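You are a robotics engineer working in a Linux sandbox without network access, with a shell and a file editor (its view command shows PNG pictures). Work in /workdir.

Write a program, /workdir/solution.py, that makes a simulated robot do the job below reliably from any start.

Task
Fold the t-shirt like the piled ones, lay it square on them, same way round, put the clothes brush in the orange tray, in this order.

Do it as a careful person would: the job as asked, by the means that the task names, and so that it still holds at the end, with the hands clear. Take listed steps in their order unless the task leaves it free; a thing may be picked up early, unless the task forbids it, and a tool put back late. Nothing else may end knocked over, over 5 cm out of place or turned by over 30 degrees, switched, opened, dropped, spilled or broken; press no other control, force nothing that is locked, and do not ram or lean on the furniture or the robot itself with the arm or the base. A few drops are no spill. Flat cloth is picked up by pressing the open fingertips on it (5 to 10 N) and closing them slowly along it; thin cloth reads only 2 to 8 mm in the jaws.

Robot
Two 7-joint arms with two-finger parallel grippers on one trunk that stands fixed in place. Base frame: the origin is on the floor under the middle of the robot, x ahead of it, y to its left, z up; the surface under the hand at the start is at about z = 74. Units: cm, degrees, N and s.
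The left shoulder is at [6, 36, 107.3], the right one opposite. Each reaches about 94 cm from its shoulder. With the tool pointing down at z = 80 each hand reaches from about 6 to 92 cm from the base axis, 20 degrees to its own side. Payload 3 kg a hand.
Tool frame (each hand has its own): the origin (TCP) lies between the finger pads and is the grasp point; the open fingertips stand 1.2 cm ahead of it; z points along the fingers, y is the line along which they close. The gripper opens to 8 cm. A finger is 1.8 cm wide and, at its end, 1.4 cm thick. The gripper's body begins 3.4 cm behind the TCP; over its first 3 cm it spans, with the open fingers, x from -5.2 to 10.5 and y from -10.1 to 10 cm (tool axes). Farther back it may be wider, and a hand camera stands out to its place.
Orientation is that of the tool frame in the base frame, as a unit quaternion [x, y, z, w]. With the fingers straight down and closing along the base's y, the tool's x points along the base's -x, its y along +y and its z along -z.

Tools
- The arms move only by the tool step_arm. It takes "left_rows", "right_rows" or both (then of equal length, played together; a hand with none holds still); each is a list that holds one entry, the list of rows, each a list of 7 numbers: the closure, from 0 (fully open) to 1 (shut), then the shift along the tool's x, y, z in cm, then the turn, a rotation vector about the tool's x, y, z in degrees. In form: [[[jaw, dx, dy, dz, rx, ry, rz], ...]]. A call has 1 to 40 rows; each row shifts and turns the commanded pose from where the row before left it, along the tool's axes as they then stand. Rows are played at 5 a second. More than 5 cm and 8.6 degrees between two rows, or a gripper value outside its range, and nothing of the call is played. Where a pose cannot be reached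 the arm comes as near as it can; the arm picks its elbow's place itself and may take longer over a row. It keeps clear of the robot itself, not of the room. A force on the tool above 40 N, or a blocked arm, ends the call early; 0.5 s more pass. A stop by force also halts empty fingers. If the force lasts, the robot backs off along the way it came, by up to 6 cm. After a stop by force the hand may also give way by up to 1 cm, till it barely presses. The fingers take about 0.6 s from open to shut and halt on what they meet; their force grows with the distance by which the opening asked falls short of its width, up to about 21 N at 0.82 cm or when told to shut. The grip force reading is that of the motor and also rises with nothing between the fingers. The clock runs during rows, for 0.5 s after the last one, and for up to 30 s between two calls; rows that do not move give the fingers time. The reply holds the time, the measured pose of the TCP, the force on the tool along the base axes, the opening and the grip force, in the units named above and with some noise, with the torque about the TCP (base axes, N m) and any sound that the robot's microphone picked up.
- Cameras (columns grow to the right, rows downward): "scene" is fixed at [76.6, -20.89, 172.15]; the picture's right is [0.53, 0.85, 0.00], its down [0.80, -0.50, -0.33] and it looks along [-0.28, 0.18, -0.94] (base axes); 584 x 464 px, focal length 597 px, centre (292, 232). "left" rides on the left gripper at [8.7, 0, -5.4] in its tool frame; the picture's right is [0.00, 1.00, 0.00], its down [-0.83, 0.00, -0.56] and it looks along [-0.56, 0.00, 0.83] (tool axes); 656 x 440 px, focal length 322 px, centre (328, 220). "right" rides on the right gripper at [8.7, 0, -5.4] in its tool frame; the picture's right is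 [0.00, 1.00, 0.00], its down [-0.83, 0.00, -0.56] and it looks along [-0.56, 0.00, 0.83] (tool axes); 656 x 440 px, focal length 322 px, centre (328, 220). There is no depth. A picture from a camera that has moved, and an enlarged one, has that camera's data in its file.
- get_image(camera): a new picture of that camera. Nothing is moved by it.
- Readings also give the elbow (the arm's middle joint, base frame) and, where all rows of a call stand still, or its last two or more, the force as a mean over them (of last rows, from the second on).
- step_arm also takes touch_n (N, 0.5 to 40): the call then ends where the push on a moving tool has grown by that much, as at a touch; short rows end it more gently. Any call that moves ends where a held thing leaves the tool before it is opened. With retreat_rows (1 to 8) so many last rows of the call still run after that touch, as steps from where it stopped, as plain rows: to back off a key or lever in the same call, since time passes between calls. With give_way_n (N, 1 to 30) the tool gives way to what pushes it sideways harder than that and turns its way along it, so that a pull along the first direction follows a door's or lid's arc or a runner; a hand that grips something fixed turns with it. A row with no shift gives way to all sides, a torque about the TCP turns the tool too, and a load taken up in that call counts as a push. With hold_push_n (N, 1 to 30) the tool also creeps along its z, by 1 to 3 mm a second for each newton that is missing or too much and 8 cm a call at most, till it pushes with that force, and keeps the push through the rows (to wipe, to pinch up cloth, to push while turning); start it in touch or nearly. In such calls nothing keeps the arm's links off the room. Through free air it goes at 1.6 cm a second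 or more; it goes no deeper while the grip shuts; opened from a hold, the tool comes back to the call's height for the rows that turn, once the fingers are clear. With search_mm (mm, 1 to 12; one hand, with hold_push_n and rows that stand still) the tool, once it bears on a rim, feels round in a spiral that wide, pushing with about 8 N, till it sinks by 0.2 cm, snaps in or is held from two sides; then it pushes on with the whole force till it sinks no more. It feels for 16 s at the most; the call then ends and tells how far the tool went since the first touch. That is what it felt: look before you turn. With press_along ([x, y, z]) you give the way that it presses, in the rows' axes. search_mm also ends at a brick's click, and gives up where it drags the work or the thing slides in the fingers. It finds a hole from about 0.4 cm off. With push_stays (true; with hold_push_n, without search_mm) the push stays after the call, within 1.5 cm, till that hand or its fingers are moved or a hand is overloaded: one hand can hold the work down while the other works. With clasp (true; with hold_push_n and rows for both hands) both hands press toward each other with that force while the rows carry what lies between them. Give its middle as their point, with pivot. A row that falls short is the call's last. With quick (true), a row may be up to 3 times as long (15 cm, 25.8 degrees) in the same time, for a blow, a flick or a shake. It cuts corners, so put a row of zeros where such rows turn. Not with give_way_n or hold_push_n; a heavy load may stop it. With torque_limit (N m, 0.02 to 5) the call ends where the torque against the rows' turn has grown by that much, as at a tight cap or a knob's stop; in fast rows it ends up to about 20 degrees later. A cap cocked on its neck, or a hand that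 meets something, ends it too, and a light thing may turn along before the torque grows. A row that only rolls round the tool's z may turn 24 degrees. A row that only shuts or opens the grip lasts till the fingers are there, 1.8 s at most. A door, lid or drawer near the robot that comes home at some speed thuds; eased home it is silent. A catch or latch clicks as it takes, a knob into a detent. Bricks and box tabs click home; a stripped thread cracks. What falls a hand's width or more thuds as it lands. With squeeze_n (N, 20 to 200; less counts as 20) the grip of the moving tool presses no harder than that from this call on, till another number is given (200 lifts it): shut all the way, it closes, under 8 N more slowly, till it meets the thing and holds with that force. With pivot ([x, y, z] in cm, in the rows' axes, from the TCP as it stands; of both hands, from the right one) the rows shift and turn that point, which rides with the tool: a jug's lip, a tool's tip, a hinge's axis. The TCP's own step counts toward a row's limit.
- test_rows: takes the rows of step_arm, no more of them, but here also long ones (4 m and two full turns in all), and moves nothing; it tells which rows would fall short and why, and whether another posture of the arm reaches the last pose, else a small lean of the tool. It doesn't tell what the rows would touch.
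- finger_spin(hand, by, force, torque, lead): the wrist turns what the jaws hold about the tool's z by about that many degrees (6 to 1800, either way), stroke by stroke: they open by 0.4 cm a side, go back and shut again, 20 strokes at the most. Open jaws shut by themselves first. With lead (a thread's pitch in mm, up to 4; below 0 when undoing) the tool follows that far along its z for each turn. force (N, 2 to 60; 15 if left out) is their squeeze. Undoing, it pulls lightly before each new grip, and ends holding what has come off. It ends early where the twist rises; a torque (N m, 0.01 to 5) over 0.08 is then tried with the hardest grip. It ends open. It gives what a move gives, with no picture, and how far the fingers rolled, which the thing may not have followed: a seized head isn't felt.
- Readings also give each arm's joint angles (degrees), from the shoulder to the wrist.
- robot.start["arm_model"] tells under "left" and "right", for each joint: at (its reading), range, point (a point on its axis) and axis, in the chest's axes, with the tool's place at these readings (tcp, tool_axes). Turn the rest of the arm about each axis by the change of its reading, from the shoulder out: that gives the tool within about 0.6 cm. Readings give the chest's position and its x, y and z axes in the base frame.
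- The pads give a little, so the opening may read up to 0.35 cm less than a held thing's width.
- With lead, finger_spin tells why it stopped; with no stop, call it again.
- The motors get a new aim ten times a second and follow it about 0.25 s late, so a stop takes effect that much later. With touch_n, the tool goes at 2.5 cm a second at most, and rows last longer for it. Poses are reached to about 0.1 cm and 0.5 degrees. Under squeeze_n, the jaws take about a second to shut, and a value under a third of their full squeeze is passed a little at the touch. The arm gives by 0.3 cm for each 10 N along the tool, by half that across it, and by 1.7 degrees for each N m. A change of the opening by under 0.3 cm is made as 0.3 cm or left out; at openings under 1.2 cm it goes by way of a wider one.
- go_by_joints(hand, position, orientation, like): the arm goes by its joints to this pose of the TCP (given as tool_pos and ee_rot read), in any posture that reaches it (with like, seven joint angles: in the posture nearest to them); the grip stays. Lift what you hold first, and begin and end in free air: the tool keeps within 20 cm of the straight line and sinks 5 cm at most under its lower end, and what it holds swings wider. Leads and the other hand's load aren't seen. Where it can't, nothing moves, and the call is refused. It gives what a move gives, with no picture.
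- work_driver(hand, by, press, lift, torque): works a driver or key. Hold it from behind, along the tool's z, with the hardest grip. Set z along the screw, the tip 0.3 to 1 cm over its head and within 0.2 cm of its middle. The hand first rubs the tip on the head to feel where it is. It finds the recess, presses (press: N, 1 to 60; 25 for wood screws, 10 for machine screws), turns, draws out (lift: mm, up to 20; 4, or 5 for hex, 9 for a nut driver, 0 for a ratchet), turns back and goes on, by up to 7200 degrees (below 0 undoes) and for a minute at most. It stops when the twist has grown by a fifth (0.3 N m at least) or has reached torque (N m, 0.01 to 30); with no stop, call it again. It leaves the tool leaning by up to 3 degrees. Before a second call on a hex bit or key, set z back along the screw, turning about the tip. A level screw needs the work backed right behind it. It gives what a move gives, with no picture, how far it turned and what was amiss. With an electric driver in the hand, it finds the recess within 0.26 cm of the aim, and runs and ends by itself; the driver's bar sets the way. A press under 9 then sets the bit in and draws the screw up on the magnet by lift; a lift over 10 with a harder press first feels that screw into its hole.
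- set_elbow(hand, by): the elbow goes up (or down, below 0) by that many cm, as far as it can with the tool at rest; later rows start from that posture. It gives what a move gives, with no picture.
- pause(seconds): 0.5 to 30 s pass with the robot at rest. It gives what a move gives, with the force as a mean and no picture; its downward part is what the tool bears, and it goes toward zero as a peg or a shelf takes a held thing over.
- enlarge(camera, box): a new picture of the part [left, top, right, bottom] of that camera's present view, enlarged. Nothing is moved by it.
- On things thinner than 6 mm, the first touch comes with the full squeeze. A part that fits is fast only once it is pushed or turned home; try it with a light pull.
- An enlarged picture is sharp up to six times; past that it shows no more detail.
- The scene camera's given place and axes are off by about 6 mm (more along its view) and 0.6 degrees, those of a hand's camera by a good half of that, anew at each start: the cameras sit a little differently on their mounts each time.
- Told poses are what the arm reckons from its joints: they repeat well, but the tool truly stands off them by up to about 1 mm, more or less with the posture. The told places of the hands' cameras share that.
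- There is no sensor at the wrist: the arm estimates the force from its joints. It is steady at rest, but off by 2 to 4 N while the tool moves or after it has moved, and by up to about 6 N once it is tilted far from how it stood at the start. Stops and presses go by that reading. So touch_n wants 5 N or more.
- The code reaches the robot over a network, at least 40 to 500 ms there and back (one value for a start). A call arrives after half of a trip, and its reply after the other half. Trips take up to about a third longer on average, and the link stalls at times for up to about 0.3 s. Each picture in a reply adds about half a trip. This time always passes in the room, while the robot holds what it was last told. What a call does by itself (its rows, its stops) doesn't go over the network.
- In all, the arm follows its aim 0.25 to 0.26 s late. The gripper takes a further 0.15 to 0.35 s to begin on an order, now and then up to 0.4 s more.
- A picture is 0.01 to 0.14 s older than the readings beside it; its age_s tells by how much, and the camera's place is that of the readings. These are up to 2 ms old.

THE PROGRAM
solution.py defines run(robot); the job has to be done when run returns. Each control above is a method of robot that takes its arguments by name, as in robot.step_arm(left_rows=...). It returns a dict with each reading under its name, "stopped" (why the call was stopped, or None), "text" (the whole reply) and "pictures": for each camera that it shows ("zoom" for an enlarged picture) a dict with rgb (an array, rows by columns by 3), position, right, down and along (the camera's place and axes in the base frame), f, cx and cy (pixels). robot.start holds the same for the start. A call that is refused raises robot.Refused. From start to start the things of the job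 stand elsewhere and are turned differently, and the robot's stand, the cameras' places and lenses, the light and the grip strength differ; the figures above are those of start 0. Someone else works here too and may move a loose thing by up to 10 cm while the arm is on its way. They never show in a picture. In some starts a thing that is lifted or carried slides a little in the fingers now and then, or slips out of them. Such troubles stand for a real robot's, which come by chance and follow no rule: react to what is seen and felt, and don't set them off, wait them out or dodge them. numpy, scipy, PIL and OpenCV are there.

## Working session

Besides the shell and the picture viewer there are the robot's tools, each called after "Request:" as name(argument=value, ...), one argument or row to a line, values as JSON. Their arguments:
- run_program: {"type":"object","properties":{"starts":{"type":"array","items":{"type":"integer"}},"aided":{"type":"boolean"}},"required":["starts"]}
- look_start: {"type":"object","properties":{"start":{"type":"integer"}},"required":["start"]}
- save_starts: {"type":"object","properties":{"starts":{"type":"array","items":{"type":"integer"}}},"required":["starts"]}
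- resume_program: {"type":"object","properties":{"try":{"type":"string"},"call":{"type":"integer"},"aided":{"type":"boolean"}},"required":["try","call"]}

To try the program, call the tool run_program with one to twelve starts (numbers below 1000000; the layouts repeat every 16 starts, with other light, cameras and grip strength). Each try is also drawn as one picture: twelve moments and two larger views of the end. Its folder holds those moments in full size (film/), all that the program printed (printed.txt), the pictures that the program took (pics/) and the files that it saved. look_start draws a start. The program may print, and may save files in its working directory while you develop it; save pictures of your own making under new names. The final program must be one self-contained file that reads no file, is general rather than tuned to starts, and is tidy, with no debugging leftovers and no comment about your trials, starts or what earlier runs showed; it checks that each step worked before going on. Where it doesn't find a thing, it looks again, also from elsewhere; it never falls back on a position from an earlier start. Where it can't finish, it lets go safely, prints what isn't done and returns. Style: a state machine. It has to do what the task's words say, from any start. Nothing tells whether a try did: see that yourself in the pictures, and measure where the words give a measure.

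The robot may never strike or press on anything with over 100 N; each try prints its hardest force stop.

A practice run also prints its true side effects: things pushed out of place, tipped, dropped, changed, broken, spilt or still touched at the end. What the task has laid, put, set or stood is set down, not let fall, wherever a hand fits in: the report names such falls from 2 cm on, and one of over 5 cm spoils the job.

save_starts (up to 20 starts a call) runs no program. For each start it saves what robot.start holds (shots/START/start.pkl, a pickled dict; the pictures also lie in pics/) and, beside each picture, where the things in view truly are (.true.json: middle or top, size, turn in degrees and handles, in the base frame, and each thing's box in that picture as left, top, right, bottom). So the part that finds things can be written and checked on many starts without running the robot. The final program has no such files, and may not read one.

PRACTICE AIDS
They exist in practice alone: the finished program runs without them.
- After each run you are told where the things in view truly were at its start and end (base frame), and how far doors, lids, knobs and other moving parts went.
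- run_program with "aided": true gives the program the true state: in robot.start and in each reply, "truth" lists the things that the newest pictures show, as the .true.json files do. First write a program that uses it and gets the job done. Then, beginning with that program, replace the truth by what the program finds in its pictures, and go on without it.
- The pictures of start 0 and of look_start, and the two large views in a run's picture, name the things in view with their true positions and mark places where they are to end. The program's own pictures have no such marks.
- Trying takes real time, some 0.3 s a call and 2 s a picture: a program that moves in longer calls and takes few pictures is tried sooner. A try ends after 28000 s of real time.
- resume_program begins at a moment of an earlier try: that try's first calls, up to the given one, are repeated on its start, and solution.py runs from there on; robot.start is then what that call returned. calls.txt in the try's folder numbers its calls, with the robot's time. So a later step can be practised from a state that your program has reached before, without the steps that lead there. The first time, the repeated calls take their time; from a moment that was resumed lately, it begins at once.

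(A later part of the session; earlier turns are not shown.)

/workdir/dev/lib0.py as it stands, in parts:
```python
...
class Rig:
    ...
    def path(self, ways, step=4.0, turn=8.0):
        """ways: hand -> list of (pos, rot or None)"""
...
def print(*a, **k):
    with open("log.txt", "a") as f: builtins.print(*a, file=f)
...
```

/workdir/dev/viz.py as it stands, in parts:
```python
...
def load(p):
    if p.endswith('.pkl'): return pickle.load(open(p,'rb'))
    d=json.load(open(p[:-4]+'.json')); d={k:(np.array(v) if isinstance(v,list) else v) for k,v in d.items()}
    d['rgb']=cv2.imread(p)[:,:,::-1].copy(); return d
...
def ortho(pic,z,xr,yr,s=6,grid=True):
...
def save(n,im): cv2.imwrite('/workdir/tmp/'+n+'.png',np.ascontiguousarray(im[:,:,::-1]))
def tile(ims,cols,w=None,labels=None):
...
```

```bash
cd /workdir; sed -n 760,1045p solution.py
```

```text
        arms.must_move(**{hand: [(level(point, TABLE + 14), turn)] for hand, (point, turn) in poses.items()})
        for hand, (point, _) in poses.items():
            view = arms.picture(hand)
            seam = view.cloth_ends(level(point + 2 * unit(self.collar.turn), TABLE + 0.25), self.collar.turn + 180, 10)
            if abs(seam - (2 + depth - SEAM[-1, 0])) > 1.5:
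                return self.start_over
        arms.lower(**poses)
        by_force = {"hold_push_n": 8} if self.visits["start_over"] > 1 else {}
        arms.pinch(dict.fromkeys(HANDS, np.zeros(3)), **by_force)
        return self.fold_in_half if self.holds_cloth() else self.start_over

    def holds_cloth(self):
        return all(0.15 < self.arms.width(hand) < 2.2 for hand in HANDS)

    def start_over(self):
        self.let_go()
        return self.grip_shoulders

    def carry_shoulders(self, middles, step):
        across = np.array([0, SHOULDER_GRIP[1] - 0.3, 0])
        ways = {hand: [within_reach(hand, middle + side * across, tool(0)) for middle in np.array(middles, float)]
                for hand, side in zip(HANDS, (1, -1))}
        return self.arms.move(step, **ways) and self.holds_cloth()

    def fold_in_half(self):
        """Lift the shirt till it hangs, lay it down hem first going outward, and bring the shoulders back over it."""
        arms = self.arms
        x0, y0, _ = (arms.at("left") + arms.at("right")) / 2
        x, y, _ = self.landing.at
        depth = SHOULDER_GRIP[0]
        hanging = TABLE + SHIRT_LENGTH - depth + 0.5
        upright = TABLE + FOLDED_LENGTH - depth + 3.7
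        hem, fold = x + HEM_LANDING, x + FOLDED_LENGTH + 0.3
        lift = [(x0 + 1, y0, 90), (max(x0 + 3, 44), y0 + 0.27 * (y - y0), 115), (46, y0 + 0.62 * (y - y0), hanging + 2),
                (hem + 3, y, hanging + 5), (hem - 8, y, hanging + 5)]
        lay = [(hem - 6, y, hanging + 1), (hem + 3, y, hanging - 4), (hem + HEM_DRAG, y, hanging - 7.5),
               (fold + 2, y, upright), (fold, y, upright - 3), (fold - 9, y, upright - 10),
               (x + depth + 2, y, TABLE + 7)]
        if not self.carry_shoulders(lift, 4):
            return self.start_over
        arms.order("pause", seconds=0.6)
        return self.meet_hem if self.carry_shoulders(lay, 3) else self.start_over

    def meet_hem(self):
        """See where the hem came to lie, and set the shoulders down to match it."""
        arms, hems = self.arms, []
        for hand, side in zip(HANDS, (1, -1)):
            start = level(arms.at(hand) + [2, -2 * side, 0], TABLE + 0.25)
            hems.append(start[0] - arms.picture(hand).cloth_ends(start, 180, 14))
        x, y, _ = self.landing.at
        x += np.clip(np.mean(hems) - HEM_DEPTH - x, -2.5, 2.5)
        self.landing = Place(np.array([x, y, 0]), 0.0)
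        self.carry_shoulders([(x + SHOULDER_GRIP[0] - 2, y, TABLE + 3)], 3)
        arms.grip(left=4, right=4)
        arms.rest(*HANDS)
        return self.check_half_fold

    def locate_half_fold(self):
        self.half = self.arms.search("left", "half-folded t-shirt", lambda view: find_half_fold(view, self.landing.at),
                                     spot(self.landing, 18, -7, TABLE))

    def check_half_fold(self):
        self.locate_half_fold()
        if abs(self.half.length - FOLDED_LENGTH) < 6:
            return self.fetch_pile
        self.collar = self.landing
        return self.start_over

    # -- moving the pile

    def locate_pile(self, around, within, **options):
        around = level(around, PILE_TOP)
        yaw = bearing_of(around - SHOULDER["right"])
        self.pile = self.arms.search("right", "pile", lambda view: find_pile(view, around, within, **options),
                                     around, yaw)

    def push_pile(self, toward, distance, swing):
        """Push the lowest shirt with the open fingertips, along an arc that leaves square to a side or an end.

        `toward` is the direction in the pile's own frame and `swing` the turn that the pile is to make on the way.
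        """
        arms = self.arms
        lean = 25 if self.laid or toward == -90 else 15
        clear = 4.0 if self.laid else 1.8
        depth = (PILE_WIDTH if toward % 180 else PILE_LENGTH) / 2
        swing = np.clip(swing, -1.4 * distance, 1.4 * distance)
        lever = np.clip(-400 * math.radians(swing) / distance, -7, 7)
        start = Place(self.pile.at, self.pile.turn + toward)

        def along_arc(share):
            return Place(start.at + share * distance * unit(start.turn + share * swing / 2), start.turn + share * swing)

        def contact(share, gap=0.0, height=0.0):
            """The pose that pushes at this share of the way, leaning less where the arm would fall short."""
            place = along_arc(share)
            yaw = place.turn + (180 if toward == -90 else 0)
            nearer = math.copysign(1, (SHOULDER["right"] - place.at) @ unit(place.turn + 90))
            choices = [(by, lever) for by in range(lean, -9, -1)]
            choices += [(-8, lever + nearer * k) for k in range(1, 9) if toward % 180]
            for by, left in choices:
                cos, sin = math.cos(math.radians(by)), math.sin(math.radians(by))
                behind = depth + gap + 0.9 * cos + 1.2 * max(sin, 0)
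                point = spot(place, -behind, left, TABLE + 1.7 + max(-by, 0) / 16)
                turn = tool(min(yaw, 205 + bearing_of(point - SHOULDER["right"])), by, place.turn)
                if arm_span("right", point, turn) < SPAN_MAX + 1.8:
                    break
            return point + [0, 0, height], turn

        arms.rise("right")
        arms.must_move(right=[(arms.at("right"), tool(start.turn / 2 if toward == 180 else 0)),
                              contact(0, clear, 20), contact(0, clear, 7)])
        if arms.move(2, touch=12, right=[contact(0, clear)]):
            way = [contact(share) for share in np.linspace(0, 1, 9)]
            for _ in range(4):
                way = [pose for pose in way if (pose[0] - arms.at("right")) @ unit(start.turn + swing / 2) > 0]
                if not way or arms.move(1.6, right=way):
                    break
            if self.pile_home is None:
                self.pile_home = self.pile
                self.owe(RETURN_PILE, self.return_pile)
            self.pile = Place(along_arc(1).at, self.pile.turn + swing)
        away = -unit(start.turn + swing)
        arms.shift(1, right=[2 * away + [0, 0, 1.5]])
        arms.shift(right=[2 * away + [0, 0, 13]])
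        arms.rest("right")

    def steer_pile(self, goal, play):
        """Push the pile sideways: half way along an S-curve to a far goal, or in one arc to a near one."""
        way, turn = goal.at - self.pile.at, self.pile.turn
        toward = math.copysign(90, way[1])
        straight = wrap(bearing_of(way) - toward)
        if abs(way[1]) > 28:
            self.push_pile(toward, np.linalg.norm(way) / 2, 2 * straight - (turn + goal.turn) / 2 - turn)
        else:
            final = np.clip(2 * straight - turn, goal.turn - play, goal.turn + play)
            self.push_pile(toward, abs(way[1]) / math.cos(math.radians(turn + final) / 2), final - turn)

    def fetch_pile(self):
        """Slide the pile to where both arms reach over it, just clear of the shirt's sleeve."""
        if self.pile is None:
            self.locate_pile(RIGHT_PART, 20)
        else:
            self.locate_pile(self.pile.at, 22)
        x, y, _ = self.pile.at
        station = Place(np.array([np.clip(x, *STATION_X), self.landing.at[1] - 45.5, 0]), STATION_TURN)
        sideways, swing = station.at[1] - y, station.turn - self.pile.turn
        if sideways > 2:
            self.steer_pile(station, 2)
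        elif x > STATION_X[1] + 2:
            self.push_pile(180, x - station.at[0], swing)
        elif sideways < -3.5 or abs(swing) > 7:
            self.push_pile(-90, 12 - sideways, swing / 2)
        else:
            self.arms.rest("right")
            return self.grip_side
        return self.fetch_pile

    def return_pile(self):
        self.locate_pile(self.pile.at, 22, top=PILE_TOP + 1.2, least=0.4)
        miss = self.pile_home.at - self.pile.at
        ahead, left = miss @ unit(self.pile.turn), miss @ unit(self.pile.turn + 90)
        if np.linalg.norm(miss) < 2.6:
            self.arms.rest("right")
            return self.done(RETURN_PILE)
        if abs(left) > min(abs(ahead), 4):
            self.steer_pile(self.pile_home, 4)
        else:
            self.push_pile(0 if ahead > 0 else 180, abs(ahead), 0)
        return self.return_pile

    # -- turning the sides under, on the pile

    def grip_side(self):
        """Pinch through all layers at both ends of the right side's fold line."""
        arms = self.arms
        self.locate_half_fold()
        line = bearing_of(self.half.fold_end - self.half.seam_end)
        inward = line + 38
        goal = level(self.half.seam_end + SEAM_GRIP[0] * unit(line), TABLE + 0.4)
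        view = arms.picture("left")
        # The outer finger starts just off the shoulder seam, so that it gathers every layer.
        edge = max(view.cloth_ends(goal + a * unit(inward + 90), inward + 180, 9) for a in (-0.9, 0, 0.9))
        slack = np.clip(edge - 5.2, -0.9, 0.7)
        drift = (1.9 + slack) * unit(inward)
        # The hanging shirt shears toward its folded end, the more so after a shallow pinch or with its top askew.
        self.shear = np.clip(slack + self.half.askew, -0.8, 1.5)
        at_fold = self.half.fold_end - FOLD_GRIP[0] * unit(line)
        poses = {"left": (level(at_fold, TABLE + 1.2), tool(line - 245, 3, line + 205)),
                 "right": (level(goal - drift, TABLE + 1.25), tool(inward - 90, 3, inward))}
        arms.set_opening(left=FOLD_GRIP[1], right=SEAM_GRIP[1])
        arms.must_move(left=[(np.array([55, 25, 105]), tool(-90)), (np.array([64, 15, 100]), tool(-235)),
                             (level(poses["left"][0], 88), poses["left"][1])],
                       right=[(np.array([46, -32, 104]), tool(-20)), (np.array([45, -25, 100]), tool(-45)),
                              (level(poses["right"][0], 88), poses["right"][1])])
        arms.lower(**poses)
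        arms.pinch({"left": np.zeros(3), "right": drift})
        if self.holds_cloth():
            return self.lay_on_pile
        self.let_go()
        return self.grip_side

    def lay_on_pile(self):
        """Lift the shirt, turn it round, and sweep it to and fro so that both sides end up underneath."""
        arms, pile = self.arms, self.pile
        middle = (arms.at("left") + arms.at("right")) / 2
        half = apart(arms.at("left"), arms.at("right")) / 2 + STRETCH
        line = bearing_of(arms.at("right") - arms.at("left")) % 360
        along = apart(middle, self.half.fold_end) - self.half.length / 2 + 0.4 * self.shear
        skew = SKEW + 0.5 * self.shear

        def carry(stations, step, tilt=0.0):
            """Take the held line through stations of (middle, heading, left tool's lean, right tool's lean)."""
            ways = {hand: [] for hand in HANDS}
            for point, heading, *leans in stations:
                for hand, end, yaw, lean in zip(HANDS, (heading + 180, heading), (-65, 122), leans):
                    turn = leaning(end + 180, SPREAD) * tool(heading + yaw, lean, heading - 90)
                    lift = [0, 0, tilt / 2 if hand == "right" else -tilt / 2]
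                    ways[hand].append(within_reach(hand, np.asarray(point) + half * unit(end) + lift, turn))
            arms.move(step, **ways)
            if arms.now["stopped"] or not self.holds_cloth():
                raise Trouble("the t-shirt could not be carried to the pile")

        sweep = [(spot(pile, along + ahead, across - PILE_WIDTH / 2, PILE_TOP + z), pile.turn + turn, *leans)
                 for ahead, across, z, turn, *leans in SWEEP]
        carry([(level(middle, 80), line, 0, 0), (level(middle + [2, 4, 0], 92), 190, 0, 0),
               ((53, 5, 104), 205, 0, 0), ((55, 5, 122), 235, 0, 0), ((57, 3, 133), 270, 0, 0)], 3.5)
        carry([((56, -8, 133), 300, 10, 0)] + sweep[:2], 3, skew)
        arms.order("pause", seconds=1.5)
        carry(sweep[2:4], 2.5, skew)
        carry(sweep[4:], 2.5)
        arms.grip(left=3.5, right=3.5)
        self.laid = True
        arms.set_opening(left=7, right=7)
        back = {hand: arms.turn(hand).apply([0, 0, -6]) for hand in HANDS}
        arms.shift(1.5, **{hand: [back[hand], back[hand] + [0, 0, 6]] for hand in HANDS})
        arms.rest(*HANDS)
        return self.rub_flat

    # -- smoothing it

    def look_at_laid_shirt(self):
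        return self.arms.look("right", level(self.pile.at, PILE_TOP), yaw=self.pile.turn)

    def rub(self, along, across, offsets):
        """Press the fingertips on the laid shirt and take them through these offsets from a spot."""
        points = [spot(self.pile, along, across, PILE_TOP + 2.3) + offset for offset in offsets]
        way = [points[0] + [0, 0, 5.2], *points, points[-1], points[-1] + [0, 0, 5.2]]
        if not self.arms.move(4, right=[(point, tool(self.pile.turn + 90)) for point in way]):
            self.arms.rise("right", z=PILE_TOP + 7.5)

    def rub_flat(self):
        """Settle the sleeve that lies under the shirt's right half with small circles."""
        self.arms.set_opening(right=3)
        circles = [0.7 * unit(bearing) for bearing in range(0, 720, 90)]
        for along, across in THICK_SPOTS:
            self.rub(along, across, [np.zeros(3), *circles, np.zeros(3)])
        return self.smooth_out

    def smooth_out(self):
        """Press the folds flat all round, stroking each edge to the pile's. Go once more over those still off."""
        view, again = self.look_at_laid_shirt(), self.visits["smooth_out"] > 1
        strokes = [squaring_stroke(view, self.pile, along, across) for along, across in RIM_SPOTS]
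        self.arms.set_opening(right=5.6)
        for (along, across), stroke in zip(RIM_SPOTS, strokes):
            if not again or np.linalg.norm(stroke) > 0.8:
                self.rub(along, across, [share * stroke for share in (-0.5, 0, 0.5)])
        return self.check_fold if again else self.smooth_out

    def check_fold(self):
        """See that the shirt keeps to the pile's edges, with its front on top and the same way round."""
        view = self.look_at_laid_shirt()
        due = spot(self.pile, PILED[:, 0].max() + 1 - PRINT_DEPTH, 0, PILE_TOP + 1.5)
        mark, past = find_print(view, due), overhang(view, self.pile)
        if past > TOLERANCE:
            raise Trouble(f"the t-shirt reaches {past:.1f} cm past the pile's edge")
        if mark is None or apart(mark, due) > TOLERANCE:
            raise Trouble("the t-shirt's front is not in the middle of the pile")
        return self.done(FOLD)


def run(robot):
    Job(robot).work()
```

```bash
cd /workdir/dev; cat build.py; echo ------; cat tail.py; echo ------; cat final.py; echo -----; cat vs.py; echo ----; cat stab.py; echo; cat st.py
```

```text
import sys,pickle,os
starts=[int(x) for x in sys.argv[1].split(',')]
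T={s:[round(float(v),2) for v in pickle.load(open(f'/workdir/shots/{s}/start.pkl','rb'))['pictures']['scene']['position']] for s in starts if os.path.exists(f'/workdir/shots/{s}/start.pkl')} or {0:[0,0,0]}
src=open('/workdir/dev/main.py').read()+open('/workdir/dev/tail.py').read()+f'CAMS = {T}\n'+''.join(open(f).read() for f in sys.argv[2:])
open('/workdir/solution.py','w').write(src); compile(src,'s','exec'); print('built',list(T))
------


# ======== dev hooks
import pickle, time, builtins
T0 = time.time()
def log(*a):
    with open("log.txt", "a") as f: builtins.print(f"({time.time()-T0:.0f})", *a, file=f)
class Spy:
    def __init__(self, robot):
        self.r, self.start, self.Refused, self.n, self.state, self.calls = robot, robot.start, robot.Refused, 0, "", 0
    def __getattr__(self, name):
        def call(**kw):
            r = getattr(self.r, name)(**kw); self.calls += 1
            if name == "get_image":
                self.n += 1; d = dict(r["pictures"][kw["camera"]]); d["truth"] = r.get("truth")
                pickle.dump(d, open(f"snap_{self.n:02d}_{self.state}_{kw['camera']}.pkl", "wb"))
            elif "left_tool_pos" in r:
                log(self.calls, name[:4], r["time_s"], *[f"{h[0]}:{[round(v,1) for v in r[h+'_tool_pos']]} F={r[h+'_force'][2]} w={r[h+'_grip_width']} j={[round(a) for a in r[h+'_joint angles']]}".replace(", ", ",") for h in HANDS])
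                if r["stopped"]: log("   STOP", r["stopped"][:110])
                for l in r["text"].split("\n"):
                    if "out of reach" in l: log("   SHORT", l[:150])
            return r
        return call
def hook(name):
    f = getattr(Job, name)
    def g(self):
        spy = self.arms.robot; spy.state = name; log("==", name, "after call", spy.calls)
        if name in BEFORE: BEFORE[name](self)
        spy.state = name
        if name == STOP_AT: self.let_go(); self.undone = ["dev stop"]; return None
        return f(self)
    g.__name__ = name; setattr(Job, name, g)
def endshot(self, name, side=True):
    arms = self.arms; arms.robot.state = name
    arms.look("right", level(self.pile.at, PILE_TOP), yaw=self.pile.turn)
    if side:
        arms.robot.state = name + "side"
        arms.move(left=[(spot(self.pile, 0, 42, 100), tool(self.pile.turn - 90, 20)), (spot(self.pile, 0, 36, 90), tool(self.pile.turn - 90, 35))]); arms.picture("left"); arms.rest("left")
def backshot(self):
    if self.laid and self.visits["return_tray"] == 1:
        self.arms.robot.state = "back"; self.arms.look("right", level(self.pile.at, PILE_TOP), yaw=bearing_of(self.pile.at - SHOULDER["right"])); self.arms.rest("right")
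        log("final", self.pile.at[:2].round(1).tolist(), round(self.pile.turn, 1), "home", self.pile_home.at[:2].round(1).tolist(), round(self.pile_home.turn, 1))
BEFORE = {"return_tray": backshot, "rub_flat": lambda self: endshot(self, "laid", False), "check_fold": lambda self: endshot(self, "end"),
          "lay_on_pile": lambda self: log("half", round(self.half.length, 1), "pile", self.pile.at[:2].round(1).tolist(), round(self.pile.turn, 1))}
STOP_AT = None
for n in "survey clear_brush clear_tray return_tray grip_shoulders start_over fold_in_half meet_hem check_half_fold fetch_pile grip_side lay_on_pile rub_flat smooth_out check_fold return_pile stow_brush check_brush".split(): hook(n)
_push = Job.push_pile
def push_logged(self, *a):
    log("push from", self.pile.at[:2].round(1).tolist(), round(self.pile.turn, 1), np.round(a, 1).tolist()); _push(self, *a)
Job.push_pile = push_logged
def which(robot):
    p = robot.start["pictures"]["scene"]["position"]
    return min(CAMS, key=lambda k: np.linalg.norm(np.array(CAMS[k]) - p))
def variant(k): pass
def run(robot):
    variant(list(CAMS).index(which(robot)))
    Job(Spy(robot)).work()
------
from viz import *
import main as M, os
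def rights(d):
    calls=[l.split() for l in open(d+'/calls.txt')]
    fs=[f for f in sorted(glob.glob(d+'/pics/*.png')) if not f.split('/')[-1].startswith('000')]
    n=lambda f:int(f.split('/')[-1][:3])
    # the check picture: first right picture after the two left ones of grip_side
    k=[i for i in range(3,len(fs)) if fs[i].endswith('right.png') and fs[i-1].endswith('left.png') and fs[i-2].endswith('left.png') and n(fs[i-1])-n(fs[i-2])==1 and n(fs[i])-n(fs[i-1])>15][-1]
    before=[f for f in fs[:k] if f.endswith('right.png')][-1]
    if 'def smooth_out' in open(d+'/solution.py').read(): k+=int(os.environ.get('K',2))
    return before,fs[k],[f for f in fs[k:] if f.endswith('right.png')][-1]
def draw(p,pile,s,label):
    C=pile.at; xr=(C[0]-23,C[0]+23); yr=(C[1]-19,C[1]+19)
    im=ortho(p,81.3,xr,yr,s,grid=False)
    im=np.clip(im.astype(float)*(150/np.median(im[im.shape[0]//3:2*im.shape[0]//3,im.shape[1]//3:2*im.shape[1]//3,2])),0,255).astype(np.uint8)
    P=[M.spot(pile,i*18.6,j*14.3,0)[:2] for i,j in ((1,1),(1,-1),(-1,-1),(-1,1))]
    cv2.polylines(im,[np.array([[(yr[1]-y)*s,(xr[1]-x)*s] for x,y in P],np.int32)],True,(0,255,0),1)
    cv2.putText(im,label,(4,14),0,.5,(255,0,0),1); return im
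if __name__=='__main__':
    ims=[]; print('start     le  leM   ri  riM   fo  foM   co    px   py')
    for d in [d for r in sys.argv[1].split(',') for d in sorted(glob.glob(f'/workdir/runs/{int(r):03d}_*'),key=lambda d:int(d.split('start')[-1]))]:
        try: a,b,c=map(load,rights(d))
        except IndexError: print(d,'no check picture'); continue
        pile=M.find_pile(M.View(a),np.array([53,-37,0]),14); v=M.View(b); pt=pile.turn
        due=M.spot(pile,-4.4,0,81.4); m=M.find_print(v,due)-due
        ex=lambda sd:[11+v.cloth_ends(M.spot(pile,al,sd*11,81.3),pt+sd*90,10) for al in np.arange(-15,13.1,1)]
        le,ri=ex(1),ex(-1); fo=[12+v.cloth_ends(M.spot(pile,-12,ac,81.3),pt+180,12) for ac in range(-12,13)]; co=[12+v.cloth_ends(M.spot(pile,12,ac,80.3),pt,12) for ac in range(-13,14)]
        print(d[14:].replace('start','').ljust(8),*[f'{x:4.1f}' for x in (np.median(le),max(le),np.median(ri),max(ri),np.median(fo),max(fo),max(co),m@M.unit(pt),m@M.unit(pt+90))])
        if len(sys.argv)>2 and sys.argv[2]=='back':
            pile=M.find_pile(M.View(c),np.array([54,-74,0]),22,top=M.PILE_TOP+1.2,least=0.2); b=c
        ims.append(draw(b,pile,8.5,d.split('start')[1]))
    save('a',tile(ims,4))
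-----
STOP_AT = None
Job.fetch_pile = lambda self: self.grip_side
Job.fetch_pile.__name__ = "fetch_pile"
def stress(self):
    arms = self.arms
    middle = (arms.at("left") + arms.at("right")) / 2
    half = apart(arms.at("left"), arms.at("right")) / 2
    line = bearing_of(arms.at("right") - arms.at("left")) % 360
    def carry(stations, step, pull):
        ways = {hand: [] for hand in HANDS}
        for point, heading in stations:
            for hand, end, yaw in zip(HANDS, (heading + 180, heading), (-65, 122)):
                ways[hand].append(within_reach(hand, np.asarray(point) + (half + pull) * unit(end), leaning(end + 180, SPREAD) * tool(heading + yaw)))
        arms.move(step, **ways)
    def hem(tag):
        t = [t for t in arms.now.get("truth") or [] if t["name"] == "purple t-shirt"]
        d = np.linalg.norm(np.array(t[0]["own_corners"][0]) - arms.at("right")) if t else -1
        log("STRESS", tag, round(d, 1), arms.now["right_force"][1], arms.width("left"), arms.width("right")); return d
    w = arms.width("right"); hem("start")
    carry([(level(middle, 80), line), (level(middle + [2, 4, 0], 92), 190), ((53, 5, 104), 205), ((55, 5, 122), 235), ((57, 3, 130), 270)], 3.5, 1.0)
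    for pull in (1, 1.5, 2, 2.5, 3, 3.5, 4, 5):
        carry([((57, 3, z), 270) for z in (130, 125.2, 130, 125.2, 130, 130)], 4.9, pull)
        if hem(pull) > 24 or not self.holds_cloth(): break
    return None
stress.__name__ = "lay_on_pile"; Job.lay_on_pile = stress
def variant(k):
    global HEM_DEPTH, HEM_LANDING, FOLDED_LENGTH
    if k % 2: HEM_DEPTH, HEM_LANDING, FOLDED_LENGTH = 4.2, 4.0, 35.3
    log("VARIANT", k % 2)
def run(robot):
    variant(list(CAMS).index(which(robot)))
    job = Job(Spy(robot)); job.arms.rest_ = job.arms.rest
    state = job.survey
    while state is not None:
        job.visits[state.__name__] += 1; state = state()
----
import glob,sys,re
from feat import *
for d in [d for r in sys.argv[1].split(',') for d in sorted(glob.glob(f'/workdir/runs/{int(r):03d}_*'),key=lambda d:int(d.split('start')[-1]))]:
    L=open(d+'/log.txt').read(); S=re.findall(r'STRESS (\S+) (\S+) (\S+) (\S+) (\S+)',L)
    g=load(sorted(glob.glob(d+'/snap_*grip_side_left.pkl'))[-1]); t=[t for t in g['truth'] if t['name']=='purple t-shirt'][0]
    hem=[round(t['own_corners'][k][0]-t['neck'][0]+2.6,1) for k in (0,1)]
    print(d[14:].replace('start',''),'v',re.findall(r'VARIANT (.*)',L)[0],hem,'w',S[0][4],'|',*[f'{float(s[1]):.0f}/{float(s[2]):.0f}' for s in S[1:]],'| last',S[-1][0],S[-1][3],S[-1][4])

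from final import *
ims=[]
for s in sys.argv[2].split(','):
    d=f'/workdir/runs/{int(sys.argv[1]):03d}_start{s}'
    for K in '012':
        os.environ['K']=K; a,b,c=map(load,rights(d)); pile=M.find_pile(M.View(a),np.array([53,-37,0]),14); ims.append(draw(b,pile,5.8,s+' '+K))
save('a',tile(ims,6))
```

```bash
cd /workdir/dev; python3 final.py 89 back; cp ../tmp/a.png ../tmp/b.png; K=0 python3 final.py 89; cat viz.py
```

```text
start     le  leM   ri  riM   fo  foM   co    px   py
089_232  13.8 14.5 14.1 14.7 17.6 18.6 18.6  1.0  1.1
089_233  14.3 14.6 13.3 14.8 18.3 20.0 17.6  1.2  0.7
089_234  14.0 14.2 15.0 15.3 19.3 20.0 17.6  1.3  0.9
089_235  13.8 14.5 14.3 14.6 17.4 17.5 18.0  1.5 -0.5
089_236  13.4 14.3 14.5 15.0 17.6 18.7 18.3  0.7  0.0
089_237  13.9 14.9 13.7 14.1 17.3 17.5 17.7  1.1 -0.5
089_238  14.2 15.1 13.4 14.0 17.4 17.5 18.6  1.1  0.5
089_239  13.5 14.1 14.0 14.8 18.6 19.8 18.0  0.4 -0.4
089_240  13.9 14.1 14.9 15.3 18.2 18.8 18.5  0.5 -0.7
089_241  14.4 14.6 15.0 15.2 17.4 17.7 17.7  0.7  1.4
089_242  13.7 14.4 13.4 13.8 18.5 19.8 19.0  0.7 -0.1
089_243  14.3 14.9 14.1 15.0 17.8 19.2 18.6  0.8  0.5
start     le  leM   ri  riM   fo  foM   co    px   py
089_232  13.1 13.6 14.3 15.0 17.6 18.6 18.6  1.0  0.3
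089_233  13.5 14.4 13.3 14.7 19.3 20.7 17.1  0.5  0.6
089_234  13.5 13.6 15.2 16.0 20.2 20.8 17.5  0.0 -0.5
089_235  12.8 13.6 14.6 14.8 17.4 17.5 17.8  1.5 -1.4
089_236  12.9 13.6 14.9 15.6 17.6 18.7 18.3  1.0 -0.8
089_237  12.9 13.9 14.0 14.5 17.4 17.5 17.7  1.3 -1.5
089_238  13.1 13.9 13.6 14.2 17.4 17.6 18.3  1.3 -0.2
089_239  12.9 13.4 14.7 15.0 18.6 19.9 17.8  0.8 -1.7
089_240  13.2 13.6 14.9 15.2 18.0 18.7 18.5  0.8 -1.1
089_241  13.1 13.4 16.1 16.3 17.4 18.0 17.9  0.7 -0.2
089_242  13.0 13.4 13.4 13.9 18.7 19.5 18.7  0.9 -0.7
089_243  13.4 14.2 14.5 15.3 17.8 19.3 18.4  0.8 -0.2
import pickle, glob, sys, json, numpy as np, cv2
def load(p):
    if p.endswith('.pkl'): return pickle.load(open(p,'rb'))
    d=json.load(open(p[:-4]+'.json')); d={k:(np.array(v) if isinstance(v,list) else v) for k,v in d.items()}
    d['rgb']=cv2.imread(p)[:,:,::-1].copy(); return d
def proj(pic,P):
    d=np.asarray(P,float)-pic['position']
    z=d@pic['along']; z=np.where(z>1e-3,z,1e-3)
    return np.stack([pic['cx']+pic['f']*(d@pic['right'])/z, pic['cy']+pic['f']*(d@pic['down'])/z],-1)
def ortho(pic,z,xr,yr,s=6,grid=True):
    # picture up = +x, picture left = +y
    xs=np.arange(xr[1],xr[0],-1/s); ys=np.arange(yr[1],yr[0],-1/s)
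    X,Y=np.meshgrid(xs,ys,indexing='ij')
    uv=(proj(pic,np.stack([X,Y,np.full_like(X,z)],-1))-0.5).astype(np.float32)
    im=cv2.remap(pic['rgb'],uv[...,0],uv[...,1],cv2.INTER_CUBIC)
    if grid:
        o=im.copy()
        for x in range(int(np.ceil(xr[0]/10))*10,int(xr[1])+1,10):
            r=int(round((xr[1]-x)*s)); cv2.line(o,(0,r),(im.shape[1],r),(0,255,255),1)
        for y in range(int(np.ceil(yr[0]/10))*10,int(yr[1])+1,10):
            c=int(round((yr[1]-y)*s)); cv2.line(o,(c,0),(c,im.shape[0]),(0,255,255),1)
        im=cv2.addWeighted(im,.75,o,.25,0)
        for x in range(int(np.ceil(xr[0]/10))*10,int(xr[1])+1,10): cv2.putText(im,str(x),(0,int((xr[1]-x)*s)+4),0,.38,(255,0,0),1)
        for y in range(int(np.ceil(yr[0]/10))*10,int(yr[1])+1,10): cv2.putText(im,str(y),(int((yr[1]-y)*s)-10,10),0,.38,(255,0,0),1)
    return im
def save(n,im): cv2.imwrite('/workdir/tmp/'+n+'.png',np.ascontiguousarray(im[:,:,::-1]))
def tile(ims,cols,w=None,labels=None):
    if w: ims=[cv2.resize(i,(w,int(i.shape[0]*w/i.shape[1])),interpolation=cv2.INTER_AREA) for i in ims]
    H=max(i.shape[0] for i in ims); W=max(i.shape[1] for i in ims)
    rows=(len(ims)+cols-1)//cols
    out=np.zeros((rows*H,cols*W,3),np.uint8)
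    for k,i in enumerate(ims):
        r,c=divmod(k,cols); out[r*H:r*H+i.shape[0],c*W:c*W+i.shape[1]]=i
        if labels: cv2.putText(out,str(labels[k]),(c*W+18,r*H+28),0,.55,(255,255,0),2)
    return out
```

View /workdir/tmp/b.png

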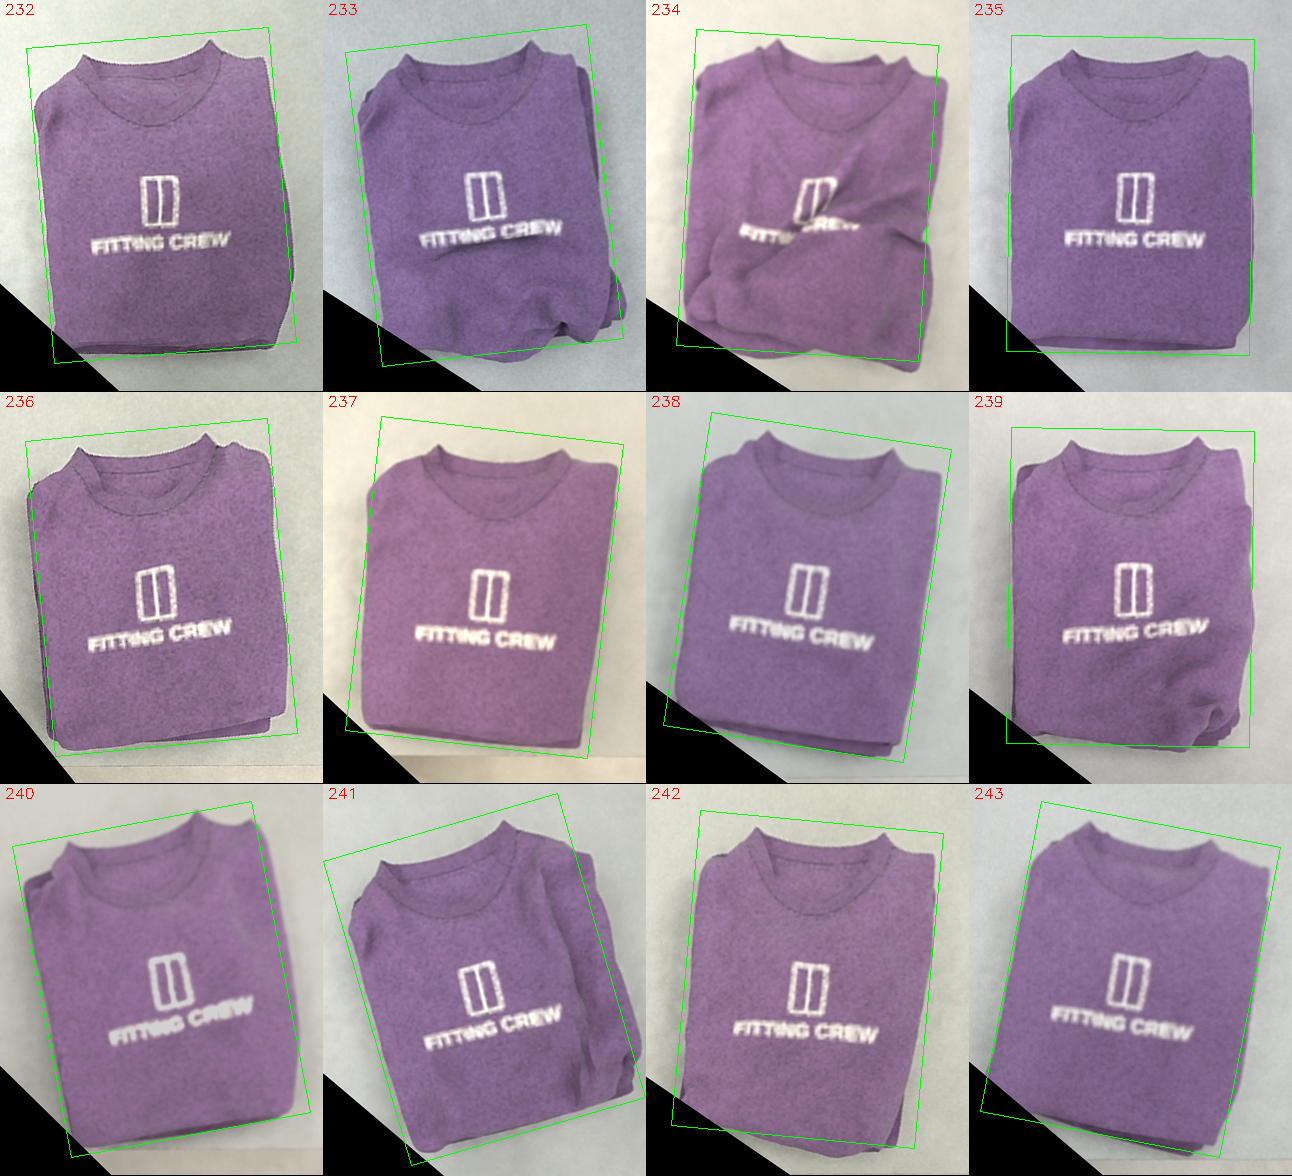

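View /workdir/tmp/a.png

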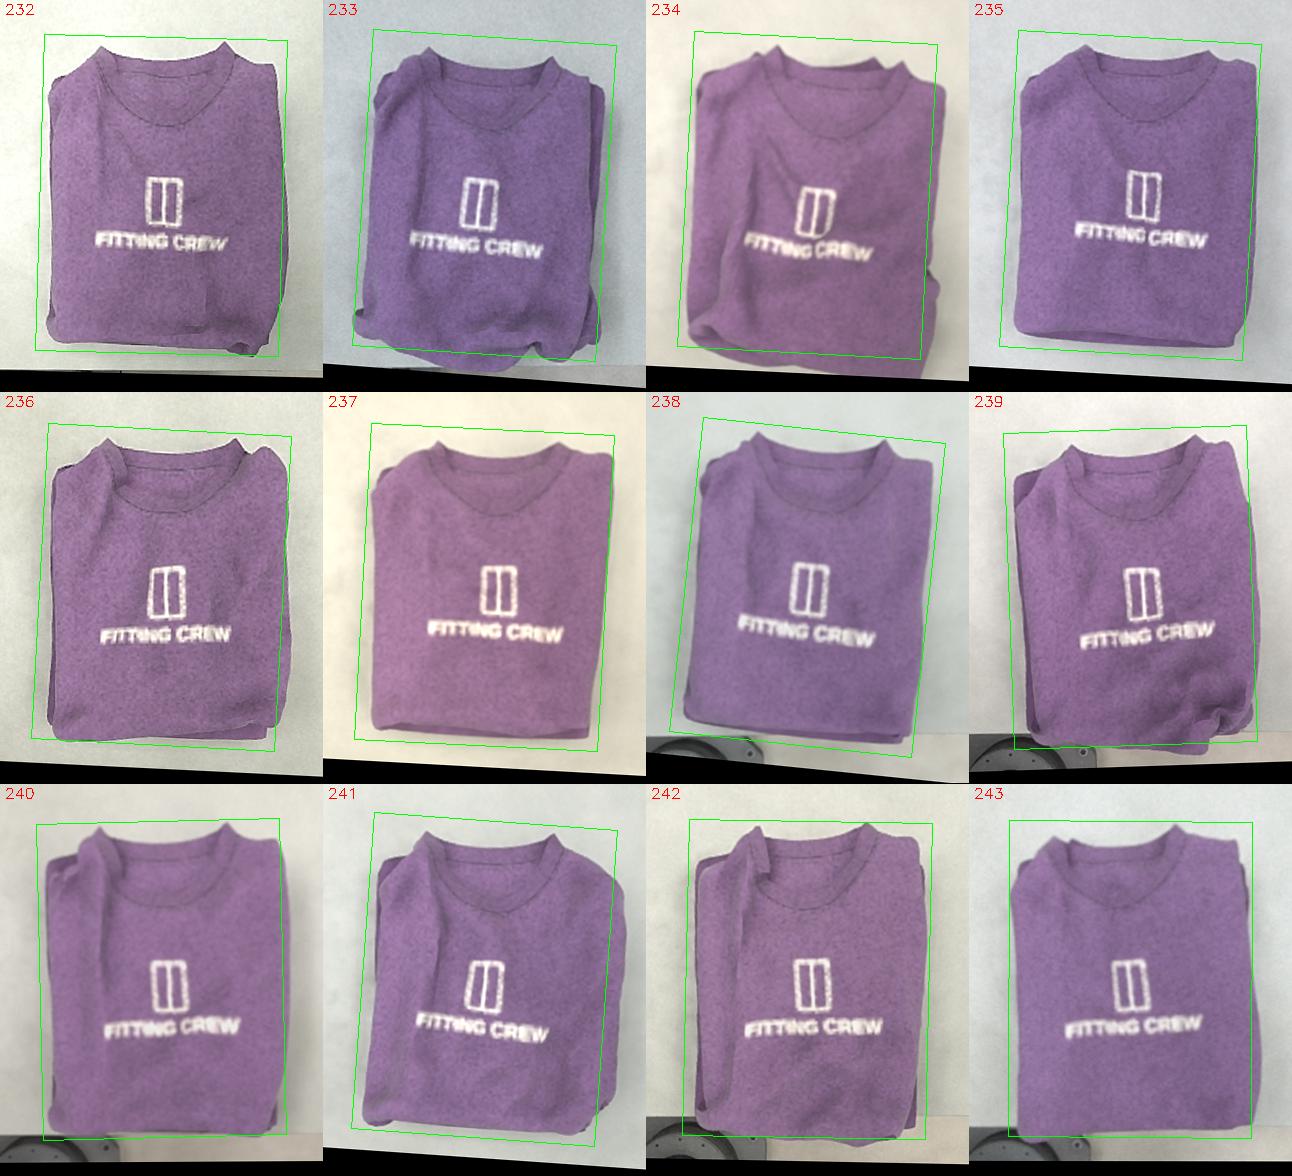

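```bash
cd /workdir/dev; python3 stab.py 90; cat feat.py; ls ../runs/089_start234; sed -n 1,3p ../runs/089_start234/calls.txt | cut -c1-300; sed -n 76,100p ../runs/089_start234/calls.txt | cut -c1-160
```

```text
090_0 v 0 [2.4, 3.5] w 0.78 | 7/8 9/9 10/10 10/12 11/-0 | last 3 0.0 0.65
090_1 v 1 [5.7, 4.7] w 0.55 | 10/12 10/19 10/26 10/36 11/21 11/19 11/21 11/22 | last 5 0.42 0.51
090_2 v 0 [6.2, 6.1] w 0.48 | 10/9 10/14 11/18 11/25 11/31 12/19 12/20 51/23 | last 5 0.41 0.41
090_3 v 1 [1.0, -0.7] w 0.53 | 12/10 12/16 12/21 12/28 12/18 12/16 12/19 12/30 | last 5 0.28 0.45
090_4 v 0 [6.5, 6.7] w 1.34 | 7/12 7/20 8/23 8/30 8/19 8/19 8/19 11/19 | last 5 0.45 0.36
090_5 v 1 [4.1, 4.9] w 0.65 | 9/10 9/13 9/20 10/26 44/29 | last 3 0.68 0.54
090_6 v 0 [6.4, 6.7] w 0.65 | 9/9 9/14 9/19 10/24 44/26 | last 3 0.76 0.5
090_7 v 1 [1.1, 2.2] w 0.44 | 12/12 12/21 12/28 12/17 12/36 12/19 12/20 12/21 | last 5 0.55 0.4
090_8 v 0 [5.9, 6.2] w 0.44 | 9/9 9/15 9/20 9/29 10/19 10/18 10/20 52/18 | last 5 0.36 0.39
090_9 v 1 [4.8, 4.5] w 0.73 | 7/8 8/13 43/12 | last 2 0.51 0.68
090_10 v 0 [5.8, 5.7] w 0.71 | 9/11 10/14 43/10 | last 2 0.47 0.68
090_11 v 1 [4.5, 5.6] w 0.46 | 9/5 9/7 9/12 9/20 9/28 9/38 9/20 9/21 | last 5 0.35 0.43
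from viz import *
import main as M, re, os
def pr(view, around):
    c=M.find_print(view,around)
    if c is None: return None,0
    x, y = np.meshgrid(c[0]+np.arange(-9, 9, 0.1), c[1]+np.arange(-9, 9, 0.1))
    g=view.footprint(view.light[...,1],x,y,[around[2]]); w=np.clip(g-np.median(g)-0.2,0,0.3)*(np.hypot(x-c[0],y-c[1])<8.8)
    best=max(np.arange(-15,15,0.5),key=lambda a:(np.histogram(((x-c[0])*np.cos(np.radians(a))+(y-c[1])*np.sin(np.radians(a))).ravel(),np.arange(-12,12,.4),weights=w.ravel())[0]**2).sum())
    return c,best
def feats(d):
    cache=d+'/feat.json'
    if os.path.exists(cache): return json.load(open(cache))
    L=open(d+'/log.txt').read(); m=re.findall(r'half (\S+) pile \[(\S+), (\S+)\] (\S+)',L)
    f=sorted(glob.glob(d+'/snap_*_end_right.pkl'))
    if not m or not f: return None
    Lh,px,py,pt=map(float,m[-1]); pile=M.Place(np.array([px,py,0]),pt)
    lines=L.split('\n'); k=max(i for i,l in enumerate(lines) if '== lay_on_pile' in l)
    P=lambda l:[np.array(eval(x)) for x in re.findall(r'[lr]:(\[[^]]*\])',l)]
    j=max(i for i,l in enumerate(lines) if '== grip_side' in l)
    b=[l for l in lines[j:k] if ' l:[' in l]; l1,r1=P(b[-1]); l0,r0=P([l for l in b if P(l)[1][2]<76][0])
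    gs=sorted(glob.glob(d+'/snap_*grip_side_left.pkl')); g=load(gs[-1]); t=([t for t in g.get('truth') or [] if t['name']=='purple t-shirt']+[None])[0]
    gv=M.View(g); c0,a0=pr(gv,np.array([r1[0]+14.5,r1[1]+12.6,74.9])); C=c0-[22.5,0,0]
    e=load(f[-1]); due=M.spot(pile,-4.9,0,81.4); v=M.View(e); c,a=pr(v,due); te=([t for t in e.get('truth') or [] if t['name']=='purple t-shirt']+[None])[0]
    rel=lambda p:np.array([(np.array(p)-pile.at)@M.unit(pt),(np.array(p)-pile.at)@M.unit(pt+90)])
    ex=lambda sd:[11+v.cloth_ends(M.spot(pile,al,sd*11,81.3),pt+sd*90,10) for al in np.arange(-15,13.1,1)]
    le,ri=ex(1),ex(-1); fo=[12+v.cloth_ends(M.spot(pile,-12,ac,81.3),pt+180,12) for ac in range(-12,13)]; co=[12+v.cloth_ends(M.spot(pile,12,ac,80.3),pt,12) for ac in range(-13,14)]
    line=M.bearing_of(l1-r1); inner=r0+4*M.unit(line+38)-C
    seam=lambda y:8-gv.cloth_ends(M.level(C+[8,y,0],74.4),180,10)
    F=dict(L=Lh,drift=np.linalg.norm((r1-r0)[:2]),Mx=inner[0],My=inner[1],Rx=(r1-C)[0],Ry=(r1-C)[1],Lx=(l1-C)[0],Ly=(l1-C)[1],a0=a0,seamR=seam(-15),seamL=seam(15),
      px=rel(c)[0]+4.9,py=rel(c)[1],tilt=a-pt,le=np.median(le),leM=max(le),ri=np.median(ri),riM=max(ri),fo=np.median(fo),foR=max(fo[:9]),foL=max(fo[-9:]),foM=max(fo),co=max(co),pt=pt,X=px)
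    fx=lambda y:29+gv.cloth_ends(M.level(C+[29,y,0],75.2),0,14)
    sd=lambda x,sg:15+gv.cloth_ends(M.level(C+[x,15*sg,0],74.8),90*sg,16)
    F.update(fA=fx(-13),fM=fx(0),fB=fx(13),fBB=fx(20),cre=fx(13)+fx(18)-fx(-13)-fx(-8),sA=sd(Lh-3.5,-1),sB=sd(Lh-3.5,1),line=line)
    if t and te: F.update(hemR=t['own_corners'][0][0]-C[0],hemL=t['own_corners'][1][0]-C[0],slvB=rel(te['own_corners'][2])[0],hemB=rel(te['own_corners'][1])[0],mid=rel(te['centre'])[0],midy=rel(te['centre'])[1],top=te['top_z'],neck=rel(te['neck'])[0],necky=rel(te['neck'])[1],
        slv0R=t['own_corners'][3][0]-C[0],slv0L=t['own_corners'][2][0]-C[0])
    F={k:round(float(x),2) for k,x in F.items()}; json.dump(F,open(cache,'w')); return F
def table(runs):
    R={}
    for r in runs.split(','):
        for d in sorted(glob.glob(f'/workdir/runs/{int(r):03d}_*'),key=lambda d:int(d.split('start')[-1])):
            F=feats(d)
            if F:
                k=re.findall(r'skew (\S+)',open(d+'/log.txt').read()); F['skew']=float(k[-1]) if k else 0.0; F['rot']=F['seamL']-F['seamR']; F['shear']=float(np.clip(F['rot'],-1.5,1.5)+(9.6-F['Mx'])/0.79); F['edge']=float((re.findall(r'edge (\S+)',open(d+'/printed.txt').read()) or ['nan'])[-1])
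            if F: R[d[14:].replace('start','')]=F
    return R
if __name__=='__main__':
    R=table(sys.argv[1]); keys=sys.argv[2].split(',')
    print(' '*9,*[k.rjust(5) for k in keys])
    for n,F in R.items(): print(n.ljust(9),*[f"{F.get(k,float('nan')):5.1f}" for k in keys])
    print('mean'.ljust(9),*[f"{np.nanmean([F.get(k,np.nan) for F in R.values()]):5.1f}" for k in keys])
    print('sd'.ljust(9),*[f"{np.nanstd([F.get(k,np.nan) for F in R.values()]):5.1f}" for k in keys])
calls.txt
film
film.png
pics
printed.txt
solution.py
1 1.7 s go_by_joints
2 4.0 s go_by_joints
3 6.1 s step_arm
76 135.9 s go_by_joints
77 136.6 s step_arm
78 136.7 s get_image
79 136.8 s get_image
80 144.7 s step_arm
81 146.0 s step_arm
82 147.6 s step_arm
83 150.6 s step_arm
84 155.5 s step_arm
85 160.1 s step_arm
86 162.1 s pause
87 164.8 s step_arm
88 168.4 s step_arm
89 170.4 s step_arm
90 172.9 s step_arm
91 174.4 s step_arm
92 177.7 s go_by_joints
93 180.6 s go_by_joints
94 186.3 s step_arm
95 190.0 s step_arm
96 193.8 s step_arm
97 195.0 s step_arm
98 198.5 s step_arm
99 198.5 s get_image
100 202.7 s step_arm
```

```bash
cd /workdir/dev; cat > /tmp/h.py <<'E'
import sys; sys.path.insert(0,'/workdir/dev')
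from viz import *
import main as M
ims=[]
for s in (0,3,7,2):
    d=f'/workdir/runs/090_start{s}'
    g=load(sorted(glob.glob(d+'/snap_*check_half_fold_left.pkl'))[-1]); t=[t for t in g['truth'] if t['name']=='purple t-shirt'][0]
    print(s,t['neck'],t['own_corners'])
    n=np.array(t['neck'])
    im=ortho(g,74.6,(n[0]-10,n[0]+40),(n[1]-40,n[1]+40),8,grid=True)
    for c in t['own_corners']+[t['neck']]:
        cv2.circle(im,(int((n[1]+40-c[1])*8),int((n[0]+40-c[0])*8)),4,(255,0,0),1)
    ims.append(im)
    L=open(d+'/log.txt').read().split('\n'); k=[i for i,l in enumerate(L) if '== meet_hem' in l][0]
    for l in L[k-1:k+2]: print(l[:60])
save('a',tile(ims,2))
E
python3 /tmp/h.py
```

```text
0 [40.8, 9.0, 74.6] [[40.6, -11.7, 74.5], [41.7, 31.9, 74.3], [53.3, 32.1, 74.5], [53.4, -14.1, 74.4]]
(539) 46 step 77.6 l:[46.0,31.1,81.1] F=0.2 w=0.37 j=[10,10,
(539) == meet_hem after call 46
(568) 49 step 78.8 l:[42.6,31.3,77.0] F=0.9 w=0.37 j=[9,16,-
3 [35.6, 10.1, 74.7] [[34.0, -14.7, 71.4], [32.3, 31.8, 72.3], [51.4, 31.7, 74.5], [52.0, -11.9, 74.5]]
(481) 46 step 79.4 l:[45.4,32.4,81.0] F=0.8 w=0.28 j=[10,10,
(481) == meet_hem after call 46
(512) 49 step 81.0 l:[39.6,32.3,77.1] F=0.5 w=0.28 j=[9,14,-
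7 [35.6, 11.1, 74.7] [[34.1, -13.1, 69.8], [35.2, 31.3, 74.1], [49.9, 32.3, 74.7], [51.7, -10.4, 74.5]]
(724) 46 step 78.0 l:[45.8,32.0,80.9] F=-0.1 w=0.3 j=[9,10,-
(724) == meet_hem after call 46
(751) 49 step 79.4 l:[39.9,32.2,77.0] F=-0.2 w=0.3 j=[8,15,0
2 [38.0, 9.5, 74.5] [[41.6, -14.8, 74.2], [41.5, 30.6, 74.2], [52.6, 32.9, 74.3], [52.7, -13.3, 75.4]]
(536) 46 step 76.9 l:[45.9,32.5,81.0] F=1.2 w=0.36 j=[9,10,-
(536) == meet_hem after call 46
(569) 49 step 79.0 l:[42.1,32.2,77.0] F=1.3 w=0.36 j=[8,16,-
```

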